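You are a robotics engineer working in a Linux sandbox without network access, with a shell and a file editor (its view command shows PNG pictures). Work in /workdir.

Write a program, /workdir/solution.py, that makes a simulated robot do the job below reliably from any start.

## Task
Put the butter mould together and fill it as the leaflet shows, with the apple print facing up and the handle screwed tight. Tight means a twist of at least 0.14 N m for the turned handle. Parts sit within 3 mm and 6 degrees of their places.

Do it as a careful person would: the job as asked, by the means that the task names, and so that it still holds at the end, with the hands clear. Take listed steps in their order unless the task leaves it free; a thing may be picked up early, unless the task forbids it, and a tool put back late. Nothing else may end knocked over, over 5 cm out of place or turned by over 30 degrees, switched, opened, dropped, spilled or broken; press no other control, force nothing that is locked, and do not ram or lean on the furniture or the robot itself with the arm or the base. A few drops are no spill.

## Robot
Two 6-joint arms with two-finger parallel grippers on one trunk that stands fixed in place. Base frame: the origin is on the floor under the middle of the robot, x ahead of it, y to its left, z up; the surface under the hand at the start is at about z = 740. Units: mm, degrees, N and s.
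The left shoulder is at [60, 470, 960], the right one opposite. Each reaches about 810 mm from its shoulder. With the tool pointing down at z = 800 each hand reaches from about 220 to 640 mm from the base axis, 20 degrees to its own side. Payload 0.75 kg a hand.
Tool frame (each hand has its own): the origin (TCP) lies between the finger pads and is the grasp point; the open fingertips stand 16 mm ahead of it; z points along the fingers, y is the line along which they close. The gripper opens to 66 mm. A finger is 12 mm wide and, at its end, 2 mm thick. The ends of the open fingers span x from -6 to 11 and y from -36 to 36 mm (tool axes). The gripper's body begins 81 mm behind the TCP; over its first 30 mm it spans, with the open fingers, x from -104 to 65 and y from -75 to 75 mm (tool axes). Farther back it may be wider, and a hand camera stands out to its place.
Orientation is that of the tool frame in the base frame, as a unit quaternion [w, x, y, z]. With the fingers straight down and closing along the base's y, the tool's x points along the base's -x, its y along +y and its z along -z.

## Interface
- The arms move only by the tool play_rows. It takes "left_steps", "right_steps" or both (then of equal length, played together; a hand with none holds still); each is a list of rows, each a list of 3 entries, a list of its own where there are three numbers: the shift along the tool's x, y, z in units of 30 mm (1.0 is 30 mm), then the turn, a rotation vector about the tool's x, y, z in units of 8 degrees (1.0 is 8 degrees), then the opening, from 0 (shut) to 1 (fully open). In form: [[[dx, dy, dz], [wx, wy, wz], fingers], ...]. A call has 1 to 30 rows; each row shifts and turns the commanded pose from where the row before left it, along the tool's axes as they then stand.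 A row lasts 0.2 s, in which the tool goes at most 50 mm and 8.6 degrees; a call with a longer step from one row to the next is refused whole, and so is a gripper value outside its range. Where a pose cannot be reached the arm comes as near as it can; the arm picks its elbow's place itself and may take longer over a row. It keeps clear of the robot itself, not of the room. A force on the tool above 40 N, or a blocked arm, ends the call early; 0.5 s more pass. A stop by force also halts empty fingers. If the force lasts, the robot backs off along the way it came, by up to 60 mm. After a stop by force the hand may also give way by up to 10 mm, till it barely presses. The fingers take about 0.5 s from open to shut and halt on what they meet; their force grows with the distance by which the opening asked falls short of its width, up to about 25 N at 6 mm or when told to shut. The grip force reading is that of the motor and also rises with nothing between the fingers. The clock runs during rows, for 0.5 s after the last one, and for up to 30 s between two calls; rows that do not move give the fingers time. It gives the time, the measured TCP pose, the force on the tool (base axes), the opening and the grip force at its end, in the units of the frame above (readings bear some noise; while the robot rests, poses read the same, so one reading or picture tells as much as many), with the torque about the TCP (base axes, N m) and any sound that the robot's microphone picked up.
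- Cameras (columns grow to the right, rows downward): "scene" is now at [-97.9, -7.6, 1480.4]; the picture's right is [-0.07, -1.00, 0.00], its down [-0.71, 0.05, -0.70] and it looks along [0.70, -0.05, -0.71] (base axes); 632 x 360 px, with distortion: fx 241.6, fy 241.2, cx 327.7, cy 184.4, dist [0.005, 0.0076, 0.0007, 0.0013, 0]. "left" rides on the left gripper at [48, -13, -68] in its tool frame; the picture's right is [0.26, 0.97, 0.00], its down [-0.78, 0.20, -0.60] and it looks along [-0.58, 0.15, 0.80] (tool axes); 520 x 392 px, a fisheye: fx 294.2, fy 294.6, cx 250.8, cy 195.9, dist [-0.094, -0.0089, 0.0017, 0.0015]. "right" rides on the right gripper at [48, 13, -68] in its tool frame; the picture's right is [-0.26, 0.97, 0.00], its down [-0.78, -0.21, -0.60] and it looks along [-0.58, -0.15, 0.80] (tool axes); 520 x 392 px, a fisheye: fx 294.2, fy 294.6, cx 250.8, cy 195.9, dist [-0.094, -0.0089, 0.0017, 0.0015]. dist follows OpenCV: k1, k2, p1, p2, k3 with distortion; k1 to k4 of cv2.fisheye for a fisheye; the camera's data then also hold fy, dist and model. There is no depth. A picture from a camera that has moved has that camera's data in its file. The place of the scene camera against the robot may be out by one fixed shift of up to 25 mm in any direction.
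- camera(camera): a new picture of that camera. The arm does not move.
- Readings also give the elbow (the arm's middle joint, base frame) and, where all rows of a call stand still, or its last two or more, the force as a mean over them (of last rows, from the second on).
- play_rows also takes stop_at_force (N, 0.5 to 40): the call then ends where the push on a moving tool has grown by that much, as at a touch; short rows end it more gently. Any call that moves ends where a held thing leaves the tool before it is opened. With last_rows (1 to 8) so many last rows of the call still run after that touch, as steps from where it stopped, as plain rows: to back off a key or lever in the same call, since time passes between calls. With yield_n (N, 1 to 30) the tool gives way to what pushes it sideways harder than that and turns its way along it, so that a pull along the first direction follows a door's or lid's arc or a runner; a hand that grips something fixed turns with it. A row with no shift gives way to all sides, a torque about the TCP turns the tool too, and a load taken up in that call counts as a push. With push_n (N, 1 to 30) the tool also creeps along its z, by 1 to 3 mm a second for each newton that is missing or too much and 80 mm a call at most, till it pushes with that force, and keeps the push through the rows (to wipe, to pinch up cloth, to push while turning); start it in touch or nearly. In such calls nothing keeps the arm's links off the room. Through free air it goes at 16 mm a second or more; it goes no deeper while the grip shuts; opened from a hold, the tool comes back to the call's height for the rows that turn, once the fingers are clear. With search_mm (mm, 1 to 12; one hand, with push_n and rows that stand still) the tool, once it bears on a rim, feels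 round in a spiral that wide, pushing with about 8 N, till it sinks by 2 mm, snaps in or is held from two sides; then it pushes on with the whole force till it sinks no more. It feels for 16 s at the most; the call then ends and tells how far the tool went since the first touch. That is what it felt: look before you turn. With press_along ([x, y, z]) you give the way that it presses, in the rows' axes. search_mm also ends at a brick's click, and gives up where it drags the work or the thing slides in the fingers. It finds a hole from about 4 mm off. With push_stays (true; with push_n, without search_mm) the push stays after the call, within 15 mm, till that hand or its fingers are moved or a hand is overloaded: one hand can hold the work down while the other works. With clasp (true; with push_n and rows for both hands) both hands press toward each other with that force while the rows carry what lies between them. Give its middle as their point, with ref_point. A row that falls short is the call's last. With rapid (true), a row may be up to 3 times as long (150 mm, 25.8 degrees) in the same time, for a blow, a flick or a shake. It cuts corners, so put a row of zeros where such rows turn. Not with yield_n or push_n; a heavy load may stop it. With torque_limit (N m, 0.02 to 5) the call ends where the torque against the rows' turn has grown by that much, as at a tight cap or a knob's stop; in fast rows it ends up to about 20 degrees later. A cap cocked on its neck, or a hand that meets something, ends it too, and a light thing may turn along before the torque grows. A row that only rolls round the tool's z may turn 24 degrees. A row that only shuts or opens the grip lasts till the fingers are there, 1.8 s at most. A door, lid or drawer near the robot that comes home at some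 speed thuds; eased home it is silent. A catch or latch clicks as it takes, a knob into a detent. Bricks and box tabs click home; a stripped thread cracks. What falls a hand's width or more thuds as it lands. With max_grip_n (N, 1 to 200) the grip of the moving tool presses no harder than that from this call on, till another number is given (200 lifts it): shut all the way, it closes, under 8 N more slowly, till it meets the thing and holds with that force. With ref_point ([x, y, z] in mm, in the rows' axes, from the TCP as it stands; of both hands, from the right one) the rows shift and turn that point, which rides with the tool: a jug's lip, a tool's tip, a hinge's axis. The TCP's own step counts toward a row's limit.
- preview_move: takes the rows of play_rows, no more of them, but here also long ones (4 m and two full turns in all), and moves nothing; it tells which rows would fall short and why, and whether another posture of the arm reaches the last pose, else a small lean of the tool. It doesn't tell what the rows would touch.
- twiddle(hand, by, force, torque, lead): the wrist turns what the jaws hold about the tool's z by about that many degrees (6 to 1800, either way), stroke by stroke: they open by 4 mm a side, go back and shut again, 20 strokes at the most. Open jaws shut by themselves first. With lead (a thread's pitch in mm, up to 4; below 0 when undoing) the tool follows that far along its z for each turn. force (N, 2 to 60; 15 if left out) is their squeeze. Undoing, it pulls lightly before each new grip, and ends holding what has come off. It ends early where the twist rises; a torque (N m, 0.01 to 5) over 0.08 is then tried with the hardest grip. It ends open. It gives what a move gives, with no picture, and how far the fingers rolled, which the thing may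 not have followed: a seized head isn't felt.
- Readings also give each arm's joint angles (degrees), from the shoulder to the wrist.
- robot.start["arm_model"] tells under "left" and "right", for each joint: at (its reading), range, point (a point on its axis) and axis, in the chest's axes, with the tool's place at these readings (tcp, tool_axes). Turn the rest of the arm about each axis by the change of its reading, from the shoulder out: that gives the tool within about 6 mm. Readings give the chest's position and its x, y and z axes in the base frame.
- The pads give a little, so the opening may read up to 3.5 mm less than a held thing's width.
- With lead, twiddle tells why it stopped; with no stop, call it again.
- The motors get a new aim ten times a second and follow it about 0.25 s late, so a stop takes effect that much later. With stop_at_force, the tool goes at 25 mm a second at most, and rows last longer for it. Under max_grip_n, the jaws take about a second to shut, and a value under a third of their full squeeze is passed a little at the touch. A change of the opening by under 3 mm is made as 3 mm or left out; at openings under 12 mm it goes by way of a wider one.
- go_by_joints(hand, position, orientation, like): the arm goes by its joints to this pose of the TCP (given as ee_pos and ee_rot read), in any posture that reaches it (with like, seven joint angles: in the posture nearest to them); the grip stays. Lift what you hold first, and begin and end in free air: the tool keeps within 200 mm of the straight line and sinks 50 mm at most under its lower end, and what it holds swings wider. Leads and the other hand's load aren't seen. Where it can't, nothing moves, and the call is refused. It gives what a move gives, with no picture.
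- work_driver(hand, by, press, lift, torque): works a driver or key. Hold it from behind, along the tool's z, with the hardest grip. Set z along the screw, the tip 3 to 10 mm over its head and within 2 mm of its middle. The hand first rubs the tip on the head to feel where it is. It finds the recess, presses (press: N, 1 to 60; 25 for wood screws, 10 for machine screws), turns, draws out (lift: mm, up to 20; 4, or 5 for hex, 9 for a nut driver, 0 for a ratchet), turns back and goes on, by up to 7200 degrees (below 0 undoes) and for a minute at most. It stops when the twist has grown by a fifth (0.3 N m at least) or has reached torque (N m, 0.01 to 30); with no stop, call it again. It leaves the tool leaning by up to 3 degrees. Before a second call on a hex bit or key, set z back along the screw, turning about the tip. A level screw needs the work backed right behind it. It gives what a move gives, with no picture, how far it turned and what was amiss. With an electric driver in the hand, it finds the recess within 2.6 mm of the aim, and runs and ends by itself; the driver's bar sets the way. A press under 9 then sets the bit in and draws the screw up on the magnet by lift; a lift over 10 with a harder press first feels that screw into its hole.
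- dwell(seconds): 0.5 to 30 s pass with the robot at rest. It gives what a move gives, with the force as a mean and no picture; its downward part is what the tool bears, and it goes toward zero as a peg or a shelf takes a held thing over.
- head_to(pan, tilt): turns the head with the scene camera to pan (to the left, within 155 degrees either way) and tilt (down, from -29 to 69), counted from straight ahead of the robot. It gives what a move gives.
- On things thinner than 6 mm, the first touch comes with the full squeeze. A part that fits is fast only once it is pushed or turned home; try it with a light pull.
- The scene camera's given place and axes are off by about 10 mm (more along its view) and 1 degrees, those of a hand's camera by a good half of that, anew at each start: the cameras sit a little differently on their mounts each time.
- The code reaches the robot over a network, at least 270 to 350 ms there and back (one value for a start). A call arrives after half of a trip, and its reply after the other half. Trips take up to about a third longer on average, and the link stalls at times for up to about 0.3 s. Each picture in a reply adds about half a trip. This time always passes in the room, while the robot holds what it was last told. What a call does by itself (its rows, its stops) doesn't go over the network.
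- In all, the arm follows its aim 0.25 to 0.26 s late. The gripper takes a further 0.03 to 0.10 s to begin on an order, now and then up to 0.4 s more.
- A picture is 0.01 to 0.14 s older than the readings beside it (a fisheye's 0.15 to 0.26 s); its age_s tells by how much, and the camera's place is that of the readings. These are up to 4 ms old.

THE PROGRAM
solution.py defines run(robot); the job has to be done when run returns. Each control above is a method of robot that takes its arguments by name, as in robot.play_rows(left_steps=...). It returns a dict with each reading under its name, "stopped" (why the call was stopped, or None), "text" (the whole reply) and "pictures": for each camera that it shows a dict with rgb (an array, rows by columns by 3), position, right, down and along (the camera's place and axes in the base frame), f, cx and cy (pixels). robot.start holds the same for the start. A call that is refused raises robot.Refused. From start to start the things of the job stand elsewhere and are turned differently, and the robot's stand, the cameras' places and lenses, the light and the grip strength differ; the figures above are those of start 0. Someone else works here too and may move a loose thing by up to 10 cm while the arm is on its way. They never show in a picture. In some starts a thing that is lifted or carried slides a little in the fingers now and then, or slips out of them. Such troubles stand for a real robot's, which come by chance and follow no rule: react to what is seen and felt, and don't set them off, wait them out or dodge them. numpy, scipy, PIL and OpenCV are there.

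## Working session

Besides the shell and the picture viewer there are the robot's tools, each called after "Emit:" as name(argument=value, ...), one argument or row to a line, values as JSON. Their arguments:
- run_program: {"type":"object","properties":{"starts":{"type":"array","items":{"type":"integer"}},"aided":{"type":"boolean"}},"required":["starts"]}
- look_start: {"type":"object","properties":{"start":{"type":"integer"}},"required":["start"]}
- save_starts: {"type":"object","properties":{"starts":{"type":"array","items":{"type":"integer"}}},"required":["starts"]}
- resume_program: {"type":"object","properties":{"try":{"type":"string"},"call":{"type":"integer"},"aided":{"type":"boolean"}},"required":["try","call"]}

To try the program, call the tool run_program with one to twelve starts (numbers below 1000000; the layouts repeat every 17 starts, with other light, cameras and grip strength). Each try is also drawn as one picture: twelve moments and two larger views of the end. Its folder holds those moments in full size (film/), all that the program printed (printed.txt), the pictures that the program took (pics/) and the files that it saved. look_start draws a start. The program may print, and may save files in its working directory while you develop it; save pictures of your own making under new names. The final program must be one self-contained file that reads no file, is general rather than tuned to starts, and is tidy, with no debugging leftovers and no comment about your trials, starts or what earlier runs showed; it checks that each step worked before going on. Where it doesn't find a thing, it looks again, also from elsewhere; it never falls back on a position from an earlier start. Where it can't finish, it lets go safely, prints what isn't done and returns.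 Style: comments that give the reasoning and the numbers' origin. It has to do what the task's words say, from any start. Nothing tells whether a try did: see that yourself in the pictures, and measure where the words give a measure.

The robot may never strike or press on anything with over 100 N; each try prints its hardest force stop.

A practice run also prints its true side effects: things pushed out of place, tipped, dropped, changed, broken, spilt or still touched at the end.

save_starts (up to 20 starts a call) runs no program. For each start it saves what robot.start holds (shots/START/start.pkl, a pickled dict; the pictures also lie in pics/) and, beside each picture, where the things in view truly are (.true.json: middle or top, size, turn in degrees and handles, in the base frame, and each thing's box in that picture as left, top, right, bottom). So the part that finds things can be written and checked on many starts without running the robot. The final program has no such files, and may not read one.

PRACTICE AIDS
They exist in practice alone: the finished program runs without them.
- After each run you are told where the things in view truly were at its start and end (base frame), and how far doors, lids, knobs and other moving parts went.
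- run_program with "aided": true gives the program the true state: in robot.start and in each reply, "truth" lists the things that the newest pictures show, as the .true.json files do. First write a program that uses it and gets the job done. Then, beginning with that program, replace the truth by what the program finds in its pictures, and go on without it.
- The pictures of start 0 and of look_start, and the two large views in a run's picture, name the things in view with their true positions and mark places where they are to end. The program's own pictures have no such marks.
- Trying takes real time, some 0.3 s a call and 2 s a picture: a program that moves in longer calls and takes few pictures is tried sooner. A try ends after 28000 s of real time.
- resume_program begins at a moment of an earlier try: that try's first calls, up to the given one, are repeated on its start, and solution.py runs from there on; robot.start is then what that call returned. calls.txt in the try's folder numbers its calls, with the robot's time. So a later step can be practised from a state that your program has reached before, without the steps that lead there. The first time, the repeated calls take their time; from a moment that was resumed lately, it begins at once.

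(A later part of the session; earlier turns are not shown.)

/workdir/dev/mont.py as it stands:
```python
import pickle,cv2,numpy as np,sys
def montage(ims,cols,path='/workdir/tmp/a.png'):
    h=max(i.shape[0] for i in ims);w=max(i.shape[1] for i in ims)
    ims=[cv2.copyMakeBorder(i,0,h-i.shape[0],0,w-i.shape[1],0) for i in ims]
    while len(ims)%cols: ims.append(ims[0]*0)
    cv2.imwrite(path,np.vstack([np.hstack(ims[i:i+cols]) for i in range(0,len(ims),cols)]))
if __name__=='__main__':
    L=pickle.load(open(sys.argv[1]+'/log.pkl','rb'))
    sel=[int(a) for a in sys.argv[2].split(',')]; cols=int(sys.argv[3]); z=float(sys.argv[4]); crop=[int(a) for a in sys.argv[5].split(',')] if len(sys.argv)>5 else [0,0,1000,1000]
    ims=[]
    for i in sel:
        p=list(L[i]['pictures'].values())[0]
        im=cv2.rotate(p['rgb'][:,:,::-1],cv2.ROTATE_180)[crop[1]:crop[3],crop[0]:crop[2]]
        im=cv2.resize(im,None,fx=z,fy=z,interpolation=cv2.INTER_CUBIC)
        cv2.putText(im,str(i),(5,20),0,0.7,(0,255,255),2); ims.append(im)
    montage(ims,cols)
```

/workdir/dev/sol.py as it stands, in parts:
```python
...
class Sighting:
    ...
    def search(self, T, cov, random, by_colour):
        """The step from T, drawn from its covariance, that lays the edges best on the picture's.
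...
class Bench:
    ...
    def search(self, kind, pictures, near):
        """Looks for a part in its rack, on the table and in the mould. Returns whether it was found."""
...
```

```bash
cd /workdir && cat src/f_arm.py src/g_plan.py
```

```text
# -------------------------------------------------------------------- motion

def read_pose(reply, side):
    w, x, y, z = reply[side + "_ee_rot"]
    return pose(Rotation.from_quat([x, y, z, w]).as_matrix(), reply[side + "_ee_pos"])


def between(A, B, n):
    """n poses on the straight way from A to B, the last one B."""
    turning = unstep(inv(A) @ B)[3:]
    return np.array([pose((A @ turn(*turning * t))[:3, :3], A[:3, 3] + t * (B - A)[:3, 3]) for t in np.arange(1, n + 1) / n])


class Arm(Linkage):
    """Drives one arm to true poses.

    Friction lets each joint rest anywhere within a band round its command, which is up to 10 mm at
    the tool. A shake of the command half as wide again as that band hardly moves the arm but takes it
    to the band's middle, to about 0.7 mm. What then still lacks (sag, load) is learnt and added.
    """

    # Half the band of each joint, measured by moving it to and fro: the hand 300 mm out from the shoulder, and 520 mm.
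    BAND_NEAR, BAND_FAR = np.array([[0.16, 0.6, 0.48, 0.24, 0.3, 0.26], [0.16, 0.95, 0.48, 0.24, 0.3, 0.26]])
    SAG_FAR = np.array([0.0, -0.7, 0.0, 0.0, 0.0, 0.0])  # what the command has to add against the arm's weight
    PHASE = np.array([1, 0, 2, 3, 0, 1])  # in rows, four to a shake; chosen so that the joints do not add up

    def __init__(self, world, robot, side):
        self.robot, self.command = robot, read_pose(robot.start, side)
        super().__init__(world, side, solve_joints(side, self.command))
        self.opening, self.width = 66.0, robot.start[side + "_gripper_width"]
        self.gains = white_balance(robot.start["pictures"][side]["rgb"])
        self.bias, self.lessons = np.zeros(6), 0  # lessons: how often the bias was corrected at this place
        self.adrift = False  # whether the robot's command is known only roughly
        self.parked, self.held, self.grip = False, None, None

    def friction(self, path):
        """The band and the sag at each of a path's joint readings."""
        out = UPPER_ARM * np.sin(np.radians(path[:, 1:2] + ELBOW_KINK)) + FOREARM * np.sin(np.radians(path[:, 1:2] + path[:, 2:3]))
        far = ramp(out, 300, 520)
        return self.BAND_NEAR + far * (self.BAND_FAR - self.BAND_NEAR), far * self.SAG_FAR

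    def pose(self):
        return self.tool.pose()

    def call(self, control, **options):
        """Runs one of the robot's controls. Returns why it ended early, if it did."""
        reply = getattr(self.robot, control)(**options)
        for arm in self.world.arms:
            arm.moved_to(solve_joints(arm.side, read_pose(reply, arm.side)))
            arm.width = reply[arm.side + "_gripper_width"]
        self.reply = reply
        why = reply["stopped"] or next((key for key in reply if "out of reach" in key), None)
        if why or "push_n" in options:
            self.command, self.adrift = read_pose(reply, self.side), "the commanded pose is now the measured" not in str(why)
        return why

    def play(self, commands, pace=1.0, **options):
        """Plays a list of commanded poses as rows."""
        rows, poses = [], []
        for target in commands:
            v = unstep(inv(self.command) @ target)
            n = int(max(np.linalg.norm(v[:3]) / 48, np.linalg.norm(v[3:]) / 8.4) / pace) + 1  # a row's limits
            for T in between(self.command, target, n):
                v, self.command = unstep(inv(self.command) @ T), T
                rows.append([(v[:3] / 30).tolist(), (v[3:] / 8).tolist(), self.opening / 66])
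                poses.append(T)
        for i in range(0, len(rows), 30):
            why = self.call("play_rows", **{self.side + "_steps": rows[i:i + 30]}, **options)
            stop = re.match(r"stopped in row (\d+).*force on the tool passed", why or "")
            if stop and pace > 0.1:
                # Far out, friction and load alone can read as 40 N; going on slowly cures that.
                note("FORCE", why[:18], self.side, self.q)
                return self.play(poses[i + int(stop[1]) - 1:], 0.12 if pace == 1 else 0.06, **options)
            if why:
                raise Trouble(why)

    def follow(self, path, push):
        """Commands a path of joint readings; push is what each row adds against friction, in bands."""
        band, sag = self.friction(path)
        self.play([chain(self.side, q)[0] for q in np.clip(path + push * band + sag + self.bias, JOINT_LOW - 4, JOINT_HIGH + 0.3)])

    def sweep(self, corners, pace):
        """Goes through joint readings at an even pace (mm a row), easing in and out, since jerks read as forces."""
        corners = [self.q, *corners]
        fine = np.vstack([[self.q]] + [np.linspace(a, b, 13)[1:] for a, b in zip(corners, corners[1:])])
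        tips = np.array([chain(self.side, q)[0][:3, 3] for q in fine])
        rows = np.maximum(np.linalg.norm(np.diff(tips, axis=0), axis=1) / pace,
                          (np.abs(np.diff(fine, axis=0)) / [4, 4, 4, 6, 6, 7]).max(1))
        rows = np.r_[0, np.cumsum(rows + 1e-9)]
        n = int(rows[-1]) + 3
        ease = np.minimum(np.minimum(np.arange(1, n + 1), np.arange(n, 0, -1)), 2.5)
        path = np.array([np.interp(np.cumsum(ease) / ease.sum() * rows[-1], rows, c) for c in fine.T]).T
        path[1:-1] = (path[:-2] + 2 * path[1:-1] + path[2:]) / 4
        self.follow(path, np.clip(np.diff(path, axis=0, prepend=[self.q]) * 5, -1, 1))
        self.lessons = 0

    def travel(self, goal):
        """Goes to joint readings by a clear way."""
        self.sweep(route(self, goal), 10.0 if self.laden() else 16.0 if self.held else 30.0)

    def laden(self):
        return self.held is not None and self.held.kind == "base"

    def line(self, T, pace=4.0, start=None):
        """Goes straight to a true pose, so many mm a row, under a shake that dies away there. Returns what the joints lack."""
        start = self.pose() if start is None else start
        v = unstep(inv(start) @ T)
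        poses = between(start, T, int(max(np.linalg.norm(v[:3]) / pace, np.linalg.norm(v[3:]) / (0.5 * pace))) + 2)
        path = self.joints_for(np.array([*poses, *[T] * 12]))
        if joint_room(path).min() < min(joint_room(self.q), 0) - 0.1:
            raise Trouble(f"the {self.side} arm cannot reach")
        k, width = np.arange(len(path))[:, None], 0.5 if self.laden() else 1.55
        self.follow(path, width * np.minimum((len(path) - 1 - k) / 14, 1) * np.cos((k + self.PHASE) * np.pi / 2))
        return path[-1] - self.q

    def settle(self, T, within=1.5, tries=4):
        """Goes straight to a pose in free air and corrects until it is that near (twice as much in height)."""
        for _ in range(tries):
            lack, self.lessons = self.line(T), self.lessons + 1
            # A small lack is mostly the shake's own scatter, so it is averaged; a large one is taken nearly whole.
            error = np.linalg.norm((self.pose() - T)[:3, 3] * [1, 1, 0.5])
            self.bias += (0.85 if error > 2.5 else max(0.85 / self.lessons, 0.35)) * np.clip(lack, -2.5, 2.5)
            if self.adrift:
                self.command = chain(self.side, self.q + self.friction(self.q[None])[1][0])[0]
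                self.bias, self.lessons, self.adrift = np.zeros(6), 0, False
            if error < within:
                break

    def rise(self, height):
        """Goes straight up; at the end of the arm's reach, up and back."""
        T = shift(z=height) @ self.pose()
        if joint_room(self.joints_for(between(self.pose(), T, 5))).min() > -0.05:
            self.settle(T, 4.0, 2)
        else:
            self.sweep([within_reach(self, T, 0)], 6.0)

    def feel_in(self, force, width):
        """Presses down and feels round in a spiral until the held part sinks into its place."""
        why = self.call("play_rows", **{self.side + "_steps": [[[0, 0, 0], [0, 0, 0], self.opening / 66]] * 5},
                        push_n=force, search_mm=width, press_along=(-self.command[2, :3]).tolist())
        note("feel", why and why[28:70], self.reply.get(f"the {self.side} tool went since the first touch"))
        self.anchor()

    def anchor(self):
        """After a push the robot's command is not known; a stop at the lightest touch sets it to the measured pose."""
        if self.adrift:
            why = self.call("play_rows", **{self.side + "_steps": [[(-self.command[2, :3] / 30).tolist(), [0, 0, 0], self.opening / 66]] * 6},
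                            stop_at_force=0.5)
            note("anchor", why and why[:50], self.adrift)
            if not why:
                self.command = read_pose(self.reply, self.side)

    def roll(self, angle, pace, **options):
        """Turns the hand about its own axis, so many degrees a row. Returns why it ended early, if it did."""
        rows = int(abs(angle) / pace) + 1
        for n in [30] * (rows // 30) + [rows % 30] * (rows % 30 > 0):
            self.command = self.command @ turn(z=angle * n / rows)
            why = self.call("play_rows", **{self.side + "_steps": [[[0, 0, 0], [0, 0, angle / rows / 8], self.opening / 66]] * n}, **options)
            if why:
                return why

    def twist(self):
        """The torque with which the held thing resists a roll (N m)."""
        return -np.dot(self.reply[self.side + "_wrist_torque"], read_pose(self.reply, self.side)[:3, 2])

    def set_opening(self, width, **options):
        self.opening = float(np.clip(width, 0, 66))
        self.play([self.command] * 3, **options)

    def picture(self, mask=True):
        picture = Picture(self.robot.camera(camera=self.side)["pictures"][self.side], self.gains, self)
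        if mask:
            self.world.mask_robot(picture)
        return picture


# ------------------------------------------------------------------ planning

@functools.lru_cache(maxsize=64)
def hand_points(width):
    """Points over the hand in tool axes, and the room that each needs: none at the tips, more farther back."""
    fingers = [np.linspace(c[i], c[i + 1], n).reshape(-1, 3) for c in Fingers(width).corners for i, n in ((0, 9), (1, 4))]
    body = [(x, y, z) for x in np.linspace(-104, 65, 9) for y in np.linspace(-75, 75, 8) for z in (-81, -130)
            if z == -81 or x in (-104, 65) or abs(y) == 75]
    camera = [(x, y, z) for x, z in ((45, -66), (66, -54), (78, -73)) for y in (-35, -12, 12, 35)]
    P = np.vstack([*fingers, body, camera])
    return P, np.minimum(0.06 * np.linalg.norm(P[:, ::2] - [3.5, 16], axis=1), 6.0)


HAND = Shape("dark", [(-104, 78, -78, 78, -230, -54), (-25, 22, -65, 65, -54, 16)])  # a hand as an obstacle to the other


def clearance(world, P, ignore=()):
    """How far each point is from the table, from what stands on it, and from the robot's trunk and shoulders."""
    x, y, z = np.moveaxis(P, -1, 0)
    room = np.min([z - TABLE - world.relief[cells(P)], np.maximum(x - 175, z - 832), np.hypot(x - 60, abs(y) - 470) - 115], 0)
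    for body in world.bodies:
        if body not in ignore:
            near = np.linalg.norm(P - body.middle(), axis=-1) < body.shape.radius + np.minimum(room, 40)
            room[near] = np.minimum(room[near], body.shape.distance(apply(inv(body.pose()), P[near])))
    return room


def gaps(body, poses, others, free=True):
    """Seen from above, how far the body and its riders keep from the others, and within a map's free cells, at each of the poses."""
    free = np.full(GRID.shape[:2], free, np.uint8)
    for other in others:
        if not other.rides_on(body):
            cv2.fillConvexPoly(free, cv2.convexHull(np.int32(cells(apply(other.pose(), other.shape.points))[::-1]).T.copy()), 0)
    room = CELL * cv2.distanceTransform(free, cv2.DIST_L2, 3).clip(0, 50)
    P = np.vstack([apply(inv(body.pose()) @ b.pose(), np.vstack([b.shape.points[::3], b.shape.skin[::3]])) for b in body.group()])
    return room[cells(P @ poses[:, :3, :3].transpose(0, 2, 1) + poses[:, None, :3, 3])].min(1)


def leaning(x, y, z, azimuth, lean):
    """The tool pose whose fingertips reach down to a point, leaning toward an azimuth with the camera underneath."""
    return shift(x, y, z + 5 * abs(np.sin(np.radians(lean)))) @ turn(z=azimuth) @ turn(y=-lean) @ DOWN @ shift(-3.5, 0, -16)


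class Grip:
    """One way to pinch a part: the tool's pose in the part's axes before the fingers shut, and after.

    bend is the elbow's angle under which the part's weight begins to read as an overload.
    """

    def __init__(self, before, after, width, cost, skew=0, bend=0):
        self.before, self.after, self.width, self.cost, self.skew, self.bend = before, after, width, cost, skew, bend

    def gape(self, body):
        """The opening with which to come down."""
        return self.width and min(self.width + 16 + 0.8 * abs(self.skew) + 2.2 * abs(body.lean), 66.0)


def pinches(top, depth, azimuth, width, offsets=(0,), skews=(0,), cost=0.0, roll=0, bend=0, centre=(0, 0)):
    """Grips that go so deep under the top and close across the azimuth. The offsets from the centre
    count away from the hand's camera; the first is the best.

    The pads stay flat on the part however the hand leans about the closing line, and leaning outward
    adds up to 120 mm of reach. A part may also be met askew or rolled: it turns as the fingers shut.
    """
    grips = []
    for offset, way, lean, skew in itertools.product(offsets, (azimuth, azimuth + 180), range(-30, 51, 5), skews):
        place = shift(*centre, top - depth) @ turn(z=way) @ shift(offset)
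        G = leaning(0.5 * depth * np.tan(np.radians(lean)), 0, 0, 0, lean)
        price = cost + abs(offset - offsets[0]) / 30 + (lean / 35) ** 2 + abs(skew) / 25 + 0.5 * bool(skew)
        grips.append(Grip(place @ turn(z=skew) @ turn(x=roll) @ G, place @ G, width, price, skew, bend))
    return grips


def pinches_round(xs, top, depth, width, cost):
    """Grips from all sides, for pegs; without a width, the shut fingers are set on the places."""
    return [g for x in xs for azimuth in range(0, 180, 15) for g in pinches(top, depth, azimuth, width, cost=cost, centre=(x, 0))]


def pinches_lying(a, b, cost):
    """Grips on the lying handle, squarely between two points (z, radius) on opposite sides of its outline."""
    pairs = [apply(LYING, [(0, s * a[1], a[0]), (0, -s * b[1], b[0])])[:, :2] for s in (1, -1)[:1 + bool(a[1])]]
    return [Grip(inv(LYING) @ g.before, inv(LYING) @ g.after, g.width, g.cost) for A, B in pairs
            for g in pinches(LYING[2, 3] + 7, 14, heading(A - B) + 90, np.linalg.norm(A - B), cost=cost, centre=(A + B) / 2)]


def knob_grips(pitches):
    """Grips across the handle's knob, at these angles between the hand and the handle's axis."""
    poses = [shift(z=29.5) @ turn(y=pitch) @ turn(z=way) @ DOWN @ shift(-3, 0, -6) for pitch in pitches for way in (0, 180)]
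    return [Grip(G, G, 33.4, 0.0) for G in poses]


RAISING_GRIPS = knob_grips([45, 47.5, 50, 52.5])  # these clear the table whether the handle lies or stands
SCREWING_GRIPS = [Grip(G, G, 33.4, 0.0) for way in range(0, 360, 15) for G in [shift(z=29.5) @ turn(z=way) @ DOWN]]
# Grips that carry a part. The base is taken by the ridge between its slots. Sides and clamps are
# taken off their middle, so that the camera has a groove or an end in view and can tell if they slide.
GRIPS = {
    "base": pinches(23.5, 7.5, 0, 58, (0, -20, 20), bend=65),
    "print": pinches(12, 9.5, 0, 57, (0, -20, 20, -35, 35))
    + [g for roll in (-4, 4) for g in pinches(12, 8.5, 0, 57, (0, -20, 20, -35, 35), cost=1.5, roll=roll)],
    "side": pinches(76, 28, 0, 12, (-24, -36, -14), (0, -12, 12)),
    "end": pinches(66, 22, 90, 10, (0, -10)) + pinches(66, 14, 90, 10, (0, -10), (0, -15, 15), 0.5),
    "clamp": pinches(37, 10.5, 90, 10, (-16, -31), (0, -15, 15, -30, 30, -45, 45)),
    "butter": pinches(44, 18, 0, 54, (0, -12, 12), bend=45),
    "press": pinches(16, 11.5, 0, 56.5, (0, -20, 20)) + pinches_round([0], 30, 11, 7.5, 1.5),
    "handle": knob_grips(np.arange(40, 141, 2.5)) + pinches_lying((42, 0), (0, 0), 0.5),
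}
# Holds that are good enough for sliding a thing along the table. The print board can be hooked by a hole.
SLIDING_GRIPS = {
    **GRIPS,
    "base": pinches(23.5, 7.5, 0, 58, (0, -20, 20, -60, 60, -78, 78)) + pinches_round([-39, 39], 33, 7, 7.5, 2.5),
    "print": GRIPS["print"] + pinches_round([-39, 39], 12.8, 0, 0, 1.3),
    "end": GRIPS["end"] + pinches(66, 14, 90, 10, (0, -10), (-25, 25), 0.5),
    "handle": GRIPS["handle"] + pinches_lying((36.9, 16.7), (22.4, 16.7), 1.0) + pinches_lying((36.9, 16.7), (0, 12.8), 1.5),
}
APPROACH = 45.0  # a grip or a seat is come to from this far above


def reach_cost(arm, T, rise=APPROACH, bend=0):
    """The cost of working at and above each tool pose: it rises toward the joints' limits and is infinite at them."""
    q, above = arm.joints_for(T), arm.joints_for(shift(z=max(rise, APPROACH)) @ T)
    room, strain = np.minimum(joint_room(q), joint_room(above)), np.maximum(bend - np.minimum(q, above)[..., 2], 0)
    return np.where(room > 0.08, 2 * (1 - np.minimum(room, 1)) ** 2 + (strain / 7) ** 1.5, np.inf)


@contextlib.contextmanager
def supposing(body, T):
    """Plan as though the body, and all that rides on it, stood at T."""
    local = body.local
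    body.set_pose(T)
    yield
    body.local = local


def crowding(world, tool, opening, ignore=()):
    """The cost of the hand's being near things at a tool pose and on the way down to it."""
    P, need = hand_points(opening)
    P = apply(tool, P)
    room = (clearance(world, np.array([P, P + [0, 0, APPROACH / 2]]), ignore) - need).min(0)
    return np.inf if room.min() < 0 else 0.7 * ramp(room[need > 3].min(), 8, 0)


def best_transfer(world, body, grips, goals, goal_cost=0.0, rise=APPROACH):
    """The cheapest (cost, arm, grip, goal's number) that takes the body from where it is to one of the goals."""
    start, goals, bend = body.upright(), np.reshape(goals, (-1, 4, 4)), grips[0].bend
    before, after, cost = (np.array([getattr(g, name) for g in grips]) for name in ("before", "after", "cost"))
    costs = np.full((2, len(goals), len(grips)), np.inf)
    for arm, table in zip(world.arms, costs):
        here = cost + reach_cost(arm, start @ before, APPROACH, bend)
        able = np.isfinite(here)
        table[:, able] = here[able] + reach_cost(arm, goals[:, None] @ after[able], rise, bend) + np.reshape(goal_cost, (-1, 1))
    best, crowd, tries = (np.inf, None, None, None), {}, 1500
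    for a, k, i in zip(*np.unravel_index(np.argsort(costs, axis=None), costs.shape)):
        if costs[a, k, i] >= best[0] or not tries:
            break
        if i not in crowd:
            crowd[i] = crowding(world, start @ before[i], grips[i].gape(body))
        if costs[a, k, i] + crowd[i] < best[0]:
            tries -= 1
            with supposing(body, goals[k]):
                total = costs[a, k, i] + crowd[i] + crowding(world, goals[k] @ after[i], grips[i].width and grips[i].width + 5)
            if total < best[0]:
                best = total, world.arms[a], grips[i], k
    return best


def onward_cost(arms, grips, starts, goals, rise=APPROACH):
    """For each of the starts, the cost of the best transfer to one of the goals, by reach alone."""
    before, after, cost = (np.array([getattr(g, name) for g in grips]) for name in ("before", "after", "cost"))
    best = np.full(len(starts), np.inf)
    for arm in arms:
        there = cost + reach_cost(arm, goals[:, None] @ after, rise, grips[0].bend).min(0)
        for i in np.argsort(there)[:min(np.isfinite(there).sum(), 150)]:
            best = np.minimum(best, there[i] + reach_cost(arm, starts @ before[i], APPROACH, grips[0].bend))
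    return best


def within_reach(arm, T, back):
    """The joints for pose T, drawn back toward the shoulder by so much (to no nearer than 420 mm), and
    as much more as it takes."""
    inward = (SHOULDER[arm.side] - T[:3, 3]) * [1, 1, 0]
    back = np.clip(np.linalg.norm(inward) - 420, 0, back)
    q = arm.joints_for(np.array([shift(*unit(inward) * d) @ T for d in np.arange(back, back + 200, 8)]))
    return q[np.argmax(joint_room(q) > 0.05)]


def route(arm, goal):
    """Joint corners of the lowest way to the goal's joints on which the hand and its load keep clear."""
    def room(points):
        return np.minimum(clearance(arm.world, points, load), HAND.distance(apply(inv(arm.other.pose()), points))) - need

    P, need = hand_points(max(arm.opening, arm.width))
    load = arm.tool.group()
    for body in load:
        P = np.vstack([P, apply(inv(arm.pose()) @ body.pose(), body.shape.points[::2])])
    need, ends, best = np.pad(need, (0, len(P) - len(need))), (arm.pose(), arm.pose_at(goal)), (-np.inf, None)
    for back, rise in itertools.product((0, 130), (0, 25, 50, 80, 110, 150, 190)):
        lifts = [max(min(U[2, 3] for U in ends) + rise - T[2, 3], 0) for T in ends]
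        corners = [within_reach(arm, shift(z=lift) @ T, back) for T, lift in zip(ends, lifts) if lift > 5 or back] + [goal]
        path = np.vstack([np.linspace(a, b, int(np.abs(b - a).max() / 2) + 2)[1:] for a, b in zip([arm.q, *corners], corners)])
        cloud = np.array([apply(arm.pose_at(q), P) for q in path])
        # Each point keeps 18 mm, except that it may come and go from wherever it begins and ends.
        allowed = [room(apply(T, P)) - 3 + 0.25 * np.linalg.norm(cloud - apply(T, P), axis=-1) for T in ends]
        spare = (room(cloud) - np.minimum(np.minimum(*allowed), 18)).min()
        if spare >= 0:
            return corners
        best = max(best, (spare, corners), key=lambda option: option[0])
    if best[0] < -10:
        raise Trouble(f"no clear way for the {arm.side} arm")
    return best[1]


def viewpoint(arm, point, distance, swing=0):
    """Joints that put a point in the free upper half of the camera's picture, the hand swung by about so much."""
    azimuth = heading(point - SHOULDER[arm.side]) + swing
    direction = unit(np.array([-0.38, -0.008 * arm.camera.local[1, 3], 0.92]))
    options = np.array(list(itertools.product(range(-90, 91, 15), range(-20, 31, 10), range(0, 151, 30))))
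    T = np.array([shift(*point) @ turn(z=azimuth + a) @ turn(y=-10 - b) @ DOWN
                  @ shift(*-arm.camera.local[:3, 3] - (distance + c) * direction) for a, b, c in options])
    cost = reach_cost(arm, T) + ((options / [40, 25, 60]) ** 2).sum(1) + ramp(arm.joints_for(T)[:, 2], 125, 150) * 3
    for i in np.argsort(cost)[:np.isfinite(cost).sum()]:
        if clearance(arm.world, apply(T[i], hand_points(arm.width)[0])).min() > 35:
            return arm.joints_for(T[i])
    raise Trouble(f"the {arm.side} hand finds no place to look from")
```

```bash
cd /workdir && ls dev runs runs/036* | head -120; cat dev/n.sh dev/b.sh dev/x_4.py dev/note.py dev/rec.py dev/ed.py
```

```text
dev:
b.sh
ba.py
ba2.py
build.py
cal1.py
cal2.py
cl.py
cl2.py
crops.py
dbg.py
ed.py
f1.py
fing.py
fr1.py
fz.py
hb.py
hc.py
hr.py
hx.py
jl.py
k1.py
k2.py
kin.py
kin0.py
lay.py
lk.py
ls.py
models0.py
mont.py
n.sh
note.py
ov.py
p1.py
p2.py
raw.py
rec.py
rect.py
replay.py
rp.py
show.py
sl.py
sol.py
sv.py
t1.py
t2.py
t3.py
t4.py
t5.py
t6.py
t7.py
t8.py
t9.py
vis0.py
x_1.py
x_2.py
x_3.py
x_4.py
x_5.py
x_6.py
x_7.py
x_band.py
x_survey.py
x_truth.py
xlib.py

runs:
002_start1
003_start0
004_start0
005_start13
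006_start13
009_start5
010_start5
011_start12
012_start0
012_start1
012_start2
012_start4
012_start5
012_start6
012_start7
012_start9
013_start11
014_start11
015_start11
016_start20
017_start11
018_start11
019_start11
019_start14
020_start11
020_start14
021_start11
021_start14
022_start11
022_start14
022_start2
023_start11
023_start14
024_start14
025_start11
025_start14
025_start2
025_start7
026_start14
027_start14
028_start14
029_start14
030_start17
030_start22
031_start18
031_start19
031_start21
031_start23
032_start19
033_start24
033_start25
033_start27
033_start35
# notes of a run between two call numbers, without the routine lines
awk -v a=$2 -v b=$3 '{n=substr($1,2)+0} n>=a && n<=b' /workdir/runs/$1*/notes.txt | grep -vE "${4:- (hold|mould) }" | cut -c1-${5:-120}
cd /workdir && python dev/build.py dev/rec.py dev/note.py dev/x_4.py && python -m py_compile solution.py
RESUME=None
def checkpoint(J):
    if not hasattr(J.robot,"_r") or type(J.robot._r).__name__=="Fake": return
    W=J.world;r=J.robot;J.robot=None
    for a in J.arms: a.robot=None;a.reply={k:v for k,v in a.reply.items() if k!='pictures'}
    class P(_pickle.Pickler):
        def persistent_id(s,o):
            if isinstance(o,type) and o.__name__ in globals() and globals()[o.__name__] is o: return ('g',o.__name__)
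            if isinstance(o,Shape): return ('s',[k for k,v in SHAPES.items() if v is o][0])
    P(open(f'ck{len(r.log)-1+OFFSET}.pkl','wb')).dump(J)
    J.robot=r
    for a in J.arms: a.robot=r
OFFSET=0
def restore(robot,path):
    global OFFSET
    class U(_pickle.Unpickler):
        def persistent_load(s,i): return globals()[i[1]] if i[0]=='g' else SHAPES[i[1]]
    J=U(open(path,'rb')).load();J.robot=robot;OFFSET=int(path.split('ck')[-1][:-4])
    for a in J.arms: a.robot=robot
    return J
_run=run;_Job=Job
def run(robot):
    global ROBOT
    ROBOT=robot=Recorder(robot)
    if RESUME:
        J=restore(robot,RESUME);J.survey0=J.survey
        def first(*a): del J.survey,J.calibrate,J.survey0
        J.survey=first;J.calibrate=lambda:None
        _Job.__init__=lambda s,r:None;_Job.__new__=lambda c,*a:J
    try: _run(robot)
    except SystemExit: note('END')
    finally: robot.dump()
np.set_printoptions(suppress=True,linewidth=170,precision=1)
def _f(x):
    if isinstance(x,(float,np.floating)): return round(float(x),2)
    if isinstance(x,dict): return ' '.join(f'{k}:{_f(v)}' for k,v in x.items())
    if isinstance(x,tuple): return ' '.join(str(_f(v)) for v in x)
    if isinstance(x,np.ndarray): return '['+' '.join(f'{v:.1f}' for v in x.ravel())+']'
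    return x
ROBOT=None
def note(*a):
    line=' '.join(str(v) for v in [f'[{len(ROBOT.log)-1+globals().get("OFFSET",0) if ROBOT else 0}]',*[_f(x) for x in a]])
    real=ROBOT is not None and type(ROBOT._r).__name__!="Fake"
    if real: open('notes.txt','a').write(line+'\n')
    if not real or str(a[0]).isupper(): print(line[:150])
import pickle as _pickle
class Recorder:
    def __init__(s,robot):
        s._r=robot;s.start=robot.start;s.Refused=robot.Refused;s.log=[('start',{},dict(robot.start))];s.truth=robot.start.get('truth')
    def __getattr__(s,name):
        f=getattr(s._r,name)
        def g(**kw):
            r=f(**kw);s.log.append((name,kw,dict(r)))
            if r.get('truth'): s.truth=r['truth']
            return r
        return g
    def dump(s):
        out=[]
        for n,kw,r in s.log:
            r=dict(r)
            if r.get('pictures'):
                r['pictures']={k:{**p,'rgb':cv2.imencode('.png',np.asarray(p['rgb']))[1]} for k,p in r['pictures'].items()}
            out.append((n,kw,r))
        _pickle.dump(out,open('log.pkl','wb'))
def sub(path,a,b,n=1):
    path='/workdir/'+path;s=open(path).read();assert s.count(a)>=1,(path,a);open(path,'w').write(s.replace(a,b,n))
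def between(path,a,b,new):
    "replace from the start of a up to the start of b"
    path='/workdir/'+path;s=open(path).read();i=s.index(a);j=s.index(b,i) if b else len(s);open(path,'w').write(s[:i]+new+s[j:])
```

```bash
cd /workdir && cat dev/ov.py dev/raw.py dev/lk.py dev/replay.py dev/sl.py; sh dev/n.sh 036_start39 170 240 'mould' 200
```

```text
"overlays at given calls, replayed from the checkpoint before each: ov.py RUN calls [zoom] [new]"
import sys,re;sys.path.insert(0,'/workdir/dev')
from replay import *
def from_ck(run,ck,stop,patch=None,own=True,quiet=False,L=None):
    d=glob.glob(f'/workdir/runs/{run}*')[0];L=L or load(run)
    src=open(d+'/solution.py' if own else '/workdir/solution.py').read()
    G={};exec(compile(src,'solution.py','exec'),G)
    off=int(re.search(r"RESUME='.*ck(\d+)",open(d+'/solution.py').read()+"RESUME='ck0")[1])
    G['RESUME']=f'{d}/ck{ck}.pkl' if ck else None;F=Fake(L[ck-off:],stop-ck);G['F']=F
    G['Recorder'].dump=lambda s:None
    if quiet: G['note']=lambda *a:None
    P0=G['Picture'].__init__;G['PICS']={}
    def pinit(s,*a,**k): P0(s,*a,**k);s.index=F.i+ck-1;G['PICS']={**dict(list(G['PICS'].items())[-3:]),s.index:s}
    G['Picture'].__init__=pinit
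    if patch: patch(G)
    try: G['run'](F)
    except Done: pass
    return G
def cks(run): return sorted(int(p.split('ck')[-1][:-4]) for p in glob.glob(glob.glob(f'/workdir/runs/{run}*')[0]+'/ck*.pkl'))
if __name__=='__main__':
    run=sys.argv[1];want=[int(a) for a in sys.argv[2].split(',')];z=float(sys.argv[3]) if len(sys.argv)>3 else 1.2;ims=[];L=load(run)
    def patch(G):
        def draw(w):
            if G['PICS']:
                p=G['PICS'][max(G['PICS'])]
                if p.index in mine and not hasattr(p,'done'):
                    p.done=1;im=overlay(w,p,z,mask=False);cv2.putText(im,str(p.index),(5,20),0,.6,(0,255,255),2);ims.append(im)
        p0=G['Arm'].call;G['Arm'].call=lambda s,*a,**k:(draw(s.world),p0(s,*a,**k))[1]
    groups={}
    for w in want: groups.setdefault(max([0]+[c for c in cks(run) if c<w]),[]).append(w)
    for ck,mine in groups.items(): from_ck(run,ck,max(mine)+2,patch,'new' not in sys.argv,'v' not in sys.argv,L)
    montage(ims,min(len(ims),2 if z>0.9 else 3))
from dbg import *
L=load(sys.argv[1]);S=shots(L)
if len(sys.argv)>2: want=[int(a) for a in sys.argv[2].split(',')];S=[s for s in S if s[0] in want]
z=float(sys.argv[3]) if len(sys.argv)>3 else .75
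montage([cv2.resize(raw(p,1,i),(int(520*z),int(392*z)),interpolation=cv2.INTER_AREA if z<1 else cv2.INTER_CUBIC) for i,k,p in S],min(len(S),3 if z<.9 else 2))
"load a checkpoint with the current code: from lk import *; G,J=lk(run,ck)"
import sys,glob;sys.path.insert(0,'/workdir/dev')
import numpy as np
def lk(run,ck):
    d=glob.glob(f'/workdir/runs/{run}*')[0];G={};exec(compile(open('/workdir/solution.py').read(),'solution.py','exec'),G)
    return G,G['restore'](None,f'{d}/ck{ck}.pkl')
"replay a logged run through the current solution.py: replay(run, hook)"
import sys;sys.path.insert(0,'/workdir/dev')
import dbg
from dbg import *
class Done(BaseException): pass
class Fake:
    class Refused(Exception): pass
    def __init__(s,L,stop): s.L=L;s.start=L[0][2];s.i=1;s.last=s.start;s.stop=stop
    def __getattr__(s,name):
        def g(**kw):
            if s.i>=len(s.L) or s.i>=s.stop: raise Done()
            if name=='camera':
                while s.L[s.i][0]!='camera': s.i+=1;print('skipped',s.i)
            elif s.L[s.i][0]=='camera': print('extra',s.i);return s.last
            r=s.L[s.i][2];s.i+=1
            if 'left_ee_pos' in r: s.last=r
            return r
        return g
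def replay(run,stop=10**9,patch=None,quiet=0,own=False):
    src=open(glob.glob(f'/workdir/runs/{run}*')[0]+'/solution.py' if own else '/workdir/solution.py').read()
    G={};exec(compile(src,'solution.py','exec'),G);F=Fake(load(run),stop)
    G['Recorder'].dump=lambda s:None
    n0=G['note'];G['note']=lambda *a:n0(*a) if F.i>quiet else None
    W0=G['World'].__init__
    def init(s): W0(s);G['WORLD']=s
    G['World'].__init__=init
    P0=G['Picture'].__init__;G['PICS']={}
    def pinit(s,*a,**k): P0(s,*a,**k);s.index=F.i;G['PICS']={**dict(list(G['PICS'].items())[-3:]),F.i:s}
    G['Picture'].__init__=pinit
    G['F']=F
    if patch: patch(G)
    try: G['run'](F)
    except Done: pass
    except G['Trouble'] as e: print('Trouble',e)
    return G
def trace(G,lo,hi,z=1.5):
    "print details of matches and draw overlays for pictures lo..hi"
    S=G['Sighting'];r0=S.refine;ims=G['IMS']=[]
    def refine(s,T,cov,x):
        r=r0(s,T,cov,x)
        if lo<=s.picture.index<=hi:
            kind=[k for k,v in G['SHAPES'].items() if v is s.shape]
            print('   ',s.picture.index,kind,'n',len(s.points),'view %.2f'%s.in_view,'x0',x,'x',r[0],'share %.2f col %.2f'%(r[3],s.colour_share(T@step(r[0]))))
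        return r
    S.refine=refine
    o0=G['World'].observe
    def observe(s,p,*a,**k):
        r=o0(s,p,*a,**k)
        if lo<=p.index<=hi:
            im=overlay(s,p,z);cv2.putText(im,str(p.index),(5,20),0,.6,(0,255,255),2);ims.append(im)
        return r
    G['World'].observe=observe
if __name__=='__main__':
    lo,hi=int(sys.argv[2]),int(sys.argv[3]);z=float(sys.argv[4]) if len(sys.argv)>4 else 1.5
    G=replay(sys.argv[1],hi+1,lambda G:trace(G,lo,hi,z),lo,own='own' in sys.argv)
    if G['IMS']: montage(G['IMS'],min(len(G['IMS']),2 if z>1.2 else 3))
"slides in the fingers, from the notes"
import glob,re,sys,numpy as np
for f in sorted(glob.glob('/workdir/runs/%s*/notes.txt'%(sys.argv[1] if len(sys.argv)>1 else '03[1-9]'))):
    out=[];kind=None;last=None;n=0
    for l in open(f):
        w=l.split()
        if len(w)<2: continue
        if w[1]=='confirm': kind=w[2]
        if w[1]=='gripped': last=np.zeros(6);first=True;n+=1
        if w[1]=='hold':
            v=np.array(re.search(r'\[([^\]]*)\]\s*$',l)[1].split(),float);d=v-last;last=v
            if np.hypot(d[0],d[2])>(3.2 if first else 2) or abs(d[4])>3: out.append(f"{w[0]}{kind}{'*'*first}({d[0]:.0f},{d[2]:.0f},{d[4]:.0f})")
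            first=False
        if 'left the tool' in l: out.append(w[0]+kind+' OUT')
    print(f.split('/')[3],n,' '.join(out))
[172] confirm end 0.82 [0.2 0.3 0.8 -0.0 0.1 -0.1]
[173] at grip [3.3 0.9 -5.4 -0.4 0.1 -0.4]
[175] confirm end 0.84 [0.0 0.2 0.5 0.0 0.1 -0.0]
[176] at grip [4.6 0.8 -6.0 -0.4 0.2 -0.1]
[179] confirm end 0.87 [0.2 -0.0 0.3 -0.0 0.1 0.0]
[180] at grip [2.8 1.3 -4.2 -0.4 0.2 -0.0]
[180] TROUBLE the fingers do not get down to the end
[188] plan end 1.35 right [0.0 4.7 58.6 110.4 -110.4 29.6] 0
[190] confirm end 0.81 [1.0 1.4 0.9 0.1 0.1 0.2]
[192] confirm end 0.85 [-0.0 -0.4 0.3 -0.0 -0.0 -0.1]
[193] at grip [4.0 1.6 -4.5 -0.5 0.2 -0.2]
[198] confirm end 0.84 [0.4 0.2 0.6 0.0 0.0 0.0]
[200] at grip [0.2 0.5 -0.1 -0.1 0.1 -0.1]
[201] gripped 9.1 22.8
[203] hold 0.83 [0.2 0.1 0.2 -0.2 0.5 0.1]
[205] hold 0.84 [0.1 0.1 0.4 -0.3 0.3 0.0]
[205] wait [0.4 -0.5 95.0 -0.2 0.4 0.4]
[210] hold 0.79 [0.1 0.1 0.4 -0.2 0.3 0.1]
[210] hover [2.0 0.6 74.3 0.5 -0.4 0.5]
[212] hold 0.82 [0.1 0.1 0.5 -0.2 0.2 0.1]
[212] hover [-0.1 -0.5 71.5 -0.2 -0.1 -0.0]
[213] down 62 [-0.0 0.9 63.9 -0.1 -0.0 0.2] [-3.6 -3.6 -1.1]
[214] down 53 [0.7 1.2 55.4 -0.0 0.0 0.1] [-2.5 -2.3 -0.4]
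[215] down 44 [-1.4 -1.0 45.9 -0.2 0.3 0.1] [3.0 4.7 -0.2]
[216] down 32 [-1.1 0.9 34.1 -0.1 0.2 0.0] [2.8 3.8 -0.1]
[217] down 20 [-0.4 1.9 20.5 0.3 0.0 0.1] [-0.4 -1.0 -1.6]
[218] down 15 [-0.9 0.8 16.5 0.1 0.3 -0.2] [-3.8 -4.0 0.0]
[219] hold 0.7 [0.0 0.1 0.4 -0.2 0.3 0.1]
[219] end [-0.6 0.1 15.7 0.1 0.4 0.0]
[222] seated end 0.84 [-0.3 0.2 0.8 -0.7 0.2 -0.0] [0, 0]
[222] plan end 0.29 right [-0.0 -4.6 59.8 -119.3 -119.3 -15.7] 0
[224] confirm end 0.78 [-1.0 -0.4 1.1 -0.0 0.0 0.2]
[226] confirm end 0.85 [0.4 -0.1 0.6 -0.0 -0.2 0.1]
[227] at grip [3.1 1.2 -4.9 -0.4 0.3 0.1]
[230] confirm end 0.89 [-0.4 -0.0 0.7 -0.0 -0.0 -0.0]
[231] at grip [2.2 0.2 -5.5 -0.2 0.3 -0.3]
[233] confirm end 0.88 [-0.2 0.2 0.4 0.0 -0.0 -0.0]
[234] at grip [3.5 0.5 -6.0 -0.2 0.3 -0.2]
[234] TROUBLE the fingers do not get down to the end
```

```bash
cd /workdir && sh dev/n.sh 036_start44 100 150 'xxx' 170; cat runs/036*/notes.txt | grep "at grip" | python -c "
import sys,re,numpy as np
V=np.array([re.search(r'\[([^\]]*)\]\s*$',l)[1].split() for l in sys.stdin],float)
n=np.linalg.norm(V[:,:3],axis=1);print(len(n),np.percentile(n,[10,25,50,75,90,100]))"
```

```text
[102] set down [-0.8 0.8 2.4 0.1 0.3 0.0]
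[105] confirm base 0.79 [-0.1 -0.1 1.7 0.3 -0.3 0.1]
[105] plan print 0.01 left [-3.5 0.0 18.5 -180.0 0.0 0.0] 0
[107] confirm print 0.68 [-2.9 -28.6 0.6 -0.3 0.2 0.5]
[110] confirm print 0.79 [-3.0 -27.7 0.0 0.1 0.0 0.4]
[111] at grip [-3.8 -8.6 -10.4 0.6 -1.3 -0.6]
[113] confirm print 0.91 [-3.8 -1.8 0.2 0.1 0.2 -0.1]
[114] at grip [-0.0 -0.2 -0.6 0.2 -0.1 -0.2]
[115] gripped 55.8 26.9
[117] hold 0.95 [-0.7 -0.2 -5.0 -0.3 0.5 -0.1]
[118] TROUBLE stopped in row 30 (left hand): the held thing left the tool; the commanded pose is now the measured one
[127] find ['print'] None None
[127] find in print base 0.11
154 [ 0.76157731  1.12247091  1.57001166  2.17421499  6.36665287 14.01998573]
```

```bash
cd /workdir && cat dev/dbg.py; sh dev/n.sh 036_start41 330 700 ' (hold|mould|confirm) ' 130
```

```text
import sys; sys.path.insert(0,'/workdir/dev')
from sol import *
import pickle,json,glob,time
from mont import montage
np.set_printoptions(suppress=True,linewidth=170,precision=2)
KIND={'mould base':'base','apple print board':'print','grooved side':'side','end board':'end','mould clamp':'clamp','butter block':'butter','pressing board':'press','turned handle':'handle','butter slate':'slate','short rack':'short rack','long rack':'long rack'}
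def truepose(t):
    T=turn(z=t['yaw'])
    if t['name']=='turned handle' and t['tilt']>45: T=T@turn(y=-90)
    return pose(T[:3,:3],np.array(t['centre'][:2]+[np.mean(t['foot_top_z'])])-T[:3,2]*t['size'][2]/2)
def readq(r,side):
    w,x,y,z=r[side+'_ee_rot'];return solve_joints(side,pose(Rotation.from_quat([x,y,z,w]).as_matrix(),r[side+'_ee_pos']))
def overlay(W,pic,z=2,crop=None,mask=True,extra=()):
    im=pic.rgb[:,:,::-1].copy()*1.15
    if mask: im[pic.blocked]=im[pic.blocked]*.8+[40,0,20]
    im=cv2.resize(np.clip(im,0,255).astype(np.uint8),None,fx=z,fy=z,interpolation=cv2.INTER_CUBIC)
    C=inv(W.camera_of(pic).pose())
    pts=[apply(C@b.pose(),W.sighting(pic,b.shape,C@b.pose(),[b]).points) for b in W.bodies]+list(extra)
    for P in pts:
        for u in pic.project(P): cv2.circle(im,tuple(np.round((u+.5)*z*16-8).astype(int)),int(12),(0,255,0),-1,cv2.LINE_AA,4)
    if pic.fisheye: im=cv2.rotate(im,cv2.ROTATE_180)
    if crop: im=im[int(crop[1]*z):int(crop[3]*z),int(crop[0]*z):int(crop[2]*z)]
    return im
def load(run):
    L=pickle.load(open(glob.glob(f'/workdir/runs/{run}*')[0]+'/log.pkl','rb'))
    for n,kw,r in L:
        for p in (r.get('pictures') or {}).values(): p['rgb']=cv2.imdecode(p['rgb'],1)
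    return L
def shots(L): return [(i,k,p) for i,(n,kw,r) in enumerate(L) if n=='camera' for k,p in r['pictures'].items()]
def raw(p,z=1,text=''):
    im=p['rgb'][:,:,::-1].copy()
    if p['model']=='fisheye': im=cv2.rotate(im,cv2.ROTATE_180)
    im=cv2.resize(im,None,fx=z,fy=z,interpolation=cv2.INTER_CUBIC if z>1 else cv2.INTER_AREA);cv2.putText(im,str(text),(5,20),0,.6,(0,255,255),2);return im
def truths(s):
    from lay import layout
    return [t for t in layout(s) if t['name'] in KIND]
def replay_pics(L,W,A):
    "yield pictures of a log, keeping the arms' readings"
    for i,(n,kw,r) in enumerate(L):
        if 'left_ee_pos' in r:
            for s,a in A.items(): a.moved_to(readq(r,s));a.width=r[s+'_gripper_width']
        if n=='camera':
            for k,p in r['pictures'].items(): yield i,k,p
[332] hover [-1.0 -2.1 32.8 -0.3 0.2 -0.1]
[336] hover [0.8 0.2 28.3 -0.0 0.1 0.2]
[337] down 20 [0.2 -0.6 20.6 0.0 -0.1 0.0] [2.0 9.5 -0.2]
[338] down 8 [-0.8 -1.3 6.4 -0.0 0.3 -0.0] [1.7 8.8 -2.3]
[339] down -1 [0.5 -0.9 1.1 0.0 -0.1 0.1] [-2.3 -12.2 -1.3]
[340] end [0.7 -1.2 1.2 -0.5 0.1 0.2]
[343] seated clamp 0.74 [0.6 -0.1 0.1 0.3 -0.2 -0.1] [0, 0]
[343] plan clamp 2.37 left [0.0 33.6 44.5 107.3 107.3 -33.8] 0
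[353] at grip [-0.2 0.1 -1.8 0.0 0.0 0.1]
[354] gripped 8.8 33.4
[361] wait [-1.7 -2.7 54.2 -1.5 0.2 0.3]
[365] hover [-0.1 0.2 33.9 -0.5 -0.1 -0.1]
[370] hover [0.8 -0.4 26.4 0.0 -0.2 0.0]
[371] down 20 [-0.0 -1.7 25.1 -0.3 0.2 0.2] [0.8 -6.3 -0.4]
[372] end [0.2 -1.5 24.8 -0.2 0.0 0.2]
[372] AGAIN clamp [0.2 -1.5 24.8 -0.2 0.0 0.2]
[374] wait [1.5 -2.0 38.8 -0.4 -0.2 0.4]
[376] hover [0.1 0.4 37.1 0.1 -0.0 0.2]
[381] hover [-0.0 2.3 25.9 0.0 -0.5 -0.4]
[386] hover [-1.0 -0.0 30.6 0.0 0.2 -0.1]
[387] down 20 [0.7 -0.4 22.8 -0.0 0.1 0.0] [0.0 1.3 -1.8]
[388] down 8 [0.2 0.3 8.2 0.1 -0.0 0.1] [1.4 -6.3 -0.9]
[389] down -1 [-0.2 -1.4 4.4 -0.1 0.2 0.1] [-0.1 4.9 0.7]
[390] end [-0.1 -1.1 4.4 -0.3 0.1 -0.0]
[390] AGAIN clamp [-0.1 -1.1 4.4 -0.3 0.1 -0.0]
[392] wait [-1.7 -1.8 40.3 -0.1 0.3 -0.3]
[397] hover [-1.0 -1.3 39.8 -0.5 0.4 0.0]
[401] hover [1.4 -0.5 29.5 0.2 -0.0 0.2]
[402] down 20 [1.2 0.9 19.0 0.1 -0.2 -0.3] [-0.7 1.0 -1.5]
[403] down 8 [0.1 0.6 8.2 0.2 -0.0 -0.2] [-0.2 1.3 -0.8]
[404] down -1 [-0.5 0.7 4.3 -0.2 0.2 0.2] [-1.9 11.5 -0.2]
[405] end [-0.3 0.5 4.0 -0.2 0.1 0.0]
[405] AGAIN clamp [-0.3 0.5 4.0 -0.2 0.1 0.0]
[407] wait [0.7 0.8 35.0 -0.2 -0.3 0.1]
[411] hover [-2.1 0.2 35.3 -0.2 0.2 -0.3]
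[414] hover [-2.3 -0.4 29.3 -0.2 -0.1 -0.1]
[415] down 20 [-1.3 0.3 20.1 0.0 0.1 -0.1] [1.3 -7.2 -1.4]
[416] down 8 [0.3 -0.4 11.7 -0.2 0.2 0.1] [-0.4 2.3 -0.2]
[417] down -1 [0.1 0.2 4.5 -0.1 0.2 0.1] [-3.2 12.6 -0.6]
[418] end [-0.3 -0.0 4.3 -0.2 0.2 0.2]
[418] AGAIN clamp [-0.3 -0.0 4.3 -0.2 0.2 0.2]
[419] TROUBLE the clamp does not go in
[427] set down [2.7 0.8 2.1 0.0 -0.5 0.4]
[436] plan clamp 0.86 left [0.0 17.9 44.6 110.4 110.4 -29.6] 0
[441] at grip [-0.3 0.1 0.8 0.2 -0.2 0.2]
[442] gripped 8.8 33.4
[447] wait [3.5 0.6 40.7 -0.3 -1.4 0.3]
[452] hover [-0.1 -1.5 36.8 -0.2 -0.1 0.3]
[457] hover [0.9 0.0 24.8 0.1 -0.5 0.1]
[460] hover [-0.1 -0.5 27.6 -0.2 -0.2 0.0]
[461] down 20 [-0.7 -0.9 21.7 -0.1 0.3 -0.1] [2.5 -11.1 -0.5]
[462] down 8 [0.0 0.2 12.5 -0.1 0.2 -0.1] [-0.7 -0.5 -0.9]
[463] down -1 [-1.1 -2.2 6.6 -0.6 0.6 0.0] [2.5 -11.6 1.5]
[464] end [-0.9 -1.4 6.1 -0.3 0.5 -0.1]
[464] AGAIN clamp [-0.9 -1.4 6.1 -0.3 0.5 -0.1]
[466] wait [-1.3 -0.9 40.7 -0.4 0.4 0.2]
[468] hover [-0.0 0.0 34.4 -0.0 -0.1 -0.1]
[470] hover [0.3 0.3 28.8 -0.0 0.0 -0.3]
[471] down 20 [-0.5 -1.4 25.4 -0.1 0.3 0.1] [-1.9 9.0 -1.6]
[472] end [-0.3 -1.2 25.5 -0.2 0.2 0.1]
[472] AGAIN clamp [-0.3 -1.2 25.5 -0.2 0.2 0.1]
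[474] wait [-1.1 -1.2 41.7 -0.4 0.4 0.1]
[479] hover [2.4 0.2 29.9 0.1 -0.3 -0.2]
[484] hover [0.9 0.5 28.9 0.1 -0.0 -0.1]
[485] down 20 [1.2 0.2 18.4 -0.0 0.1 -0.0] [1.6 -6.6 -1.6]
[486] down 8 [0.2 0.2 9.2 -0.0 0.0 -0.2] [-0.1 2.6 -0.6]
[487] down -1 [-0.1 -0.5 2.1 -0.2 0.3 -0.1] [2.0 -8.6 1.5]
[488] end [-0.5 -1.1 1.9 -0.2 0.3 0.1]
[491] seated clamp 0.75 [-0.5 -0.6 0.2 0.6 0.2 -0.1] [0, 0]
[491] plan butter 0.0 right [-3.5 0.0 42.0 -180.0 0.0 0.0] 0
[501] at grip [0.5 0.8 -2.0 -0.2 0.1 0.1]
[502] gripped 52.5 4.9
[507] wait [-1.0 3.3 81.1 0.6 0.6 0.3]
[512] hover [1.4 0.2 64.1 -0.1 -0.2 0.3]
[514] hover [0.4 -0.3 59.4 -0.0 0.1 0.1]
[515] down 50 [-1.3 0.6 52.1 -0.1 0.4 -0.2] [0.3 1.1 -1.7]
[516] down 38 [0.6 -0.4 39.0 -0.1 -0.2 -0.1] [-2.0 -3.6 -3.1]
[517] down 28.11 [1.0 0.1 27.0 -0.1 -0.1 -0.2] [0.4 0.4 -4.1]
[518] end [0.8 0.0 27.0 -0.2 0.1 0.1]
[521] seated butter 0.72 [0.5 -0.3 0.4 0.1 -0.4 -0.1] [0, 0]
[521] plan press 1.65 left [-7.7 0.0 19.1 173.9 -0.0 46.6] 0
[531] at grip [3.1 1.8 -4.1 -0.2 0.3 -0.2]
[534] at grip [4.1 1.9 -4.9 -0.4 0.2 -0.1]
[537] at grip [6.4 1.0 -6.1 -0.3 0.6 -0.2]
[537] TROUBLE the fingers do not get down to the press
[545] plan press 1.66 left [-27.7 0.0 19.1 173.9 -0.0 46.6] 0
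[553] at grip [0.3 0.1 -0.1 0.2 0.2 -0.1]
[554] gripped 55.9 33.4
[560] wait [-10.5 2.1 36.6 0.9 0.9 0.3]
[565] hover [-0.4 0.3 22.1 -0.2 0.2 0.3]
[568] hover [0.5 0.1 15.4 0.2 -0.1 -0.0]
[569] down 7.04 [-0.8 -0.5 6.5 -0.2 0.3 0.1] [-0.3 0.4 -1.5]
[570] end [-0.5 -0.0 6.4 -0.0 0.3 0.2]
[573] seated press 0.96 [-0.8 0.7 0.4 0.3 -0.1 -0.3] [0, 0]
[573] plan handle inf None
[573] nearer handle inf 1.06 carry right [-16.7 4.3 13.3 -112.1 27.2 -112.1] 0
[582] at grip [-0.3 0.8 1.2 -0.1 -0.2 0.0]
[583] gripped 32.3 33.3
[590] set down [-0.2 0.2 0.3 0.1 0.1 -0.1]
[593] plan handle 0.0 right [0.0 0.0 29.5 -180.0 0.0 0.0] 0
[600] at grip [-0.1 -0.9 -1.7 0.3 0.1 0.1]
[601] gripped 32.3 32.9
[605] wait [-0.8 4.5 37.6 0.5 -0.3 -0.1]
[608] hover [-0.3 0.7 21.1 0.1 -0.6 -0.1]
[613] hover [-0.7 -0.8 15.8 0.0 -0.0 -0.2]
[614] down 6.5 [0.9 0.1 6.4 0.1 0.0 0.0] [1.9 2.2 0.7]
[615] down -1 [-0.5 0.1 3.4 0.0 0.4 -0.0] [-4.2 -6.8 0.8]
[616] end [0.4 0.2 2.9 0.0 -0.3 -0.1]
[619] seated handle 0.84 [0.0 0.3 1.4 -0.0 -0.2 -0.1] [0, 0]
[625] at grip [0.2 -0.2 -1.8 -0.1 0.2 -0.0]
[626] gripped 32.3 33.5
[631] stroke right -148.76 False [-0.5 0.1 -0.6 0.0 -0.3 0.0]
[637] at grip [0.7 -0.2 -0.3 0.2 0.0 0.2]
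[638] gripped 32.3 33.3
[643] stroke right -148.65 False [-0.4 -0.0 -1.6 -0.4 -0.2 0.3]
[651] at grip [0.4 0.6 -0.8 0.0 0.2 0.3]
[652] gripped 32.3 32.9
[657] stroke right -148.86 False [-0.3 0.2 -2.5 -1.0 -0.1 0.6]
[664] at grip [-0.9 0.2 -0.4 -0.0 -0.0 -0.1]
[665] gripped 32.3 32.7
[673] twist 6.04 [6.2 18.8 23.3 26.4 24.3 27.2 32.0]
[677] stroke right -149.24 True [-0.0 0.2 -2.9 -1.2 -0.0 1.0]
[683] inspect [('side', [0.2, -36.5, 14.6]), ('side', [0.8, 34.8, 14.8]), ('end', [58.3, -1.6, 25.2]), ('end', [-56.9, -0.7, 25.2]
```

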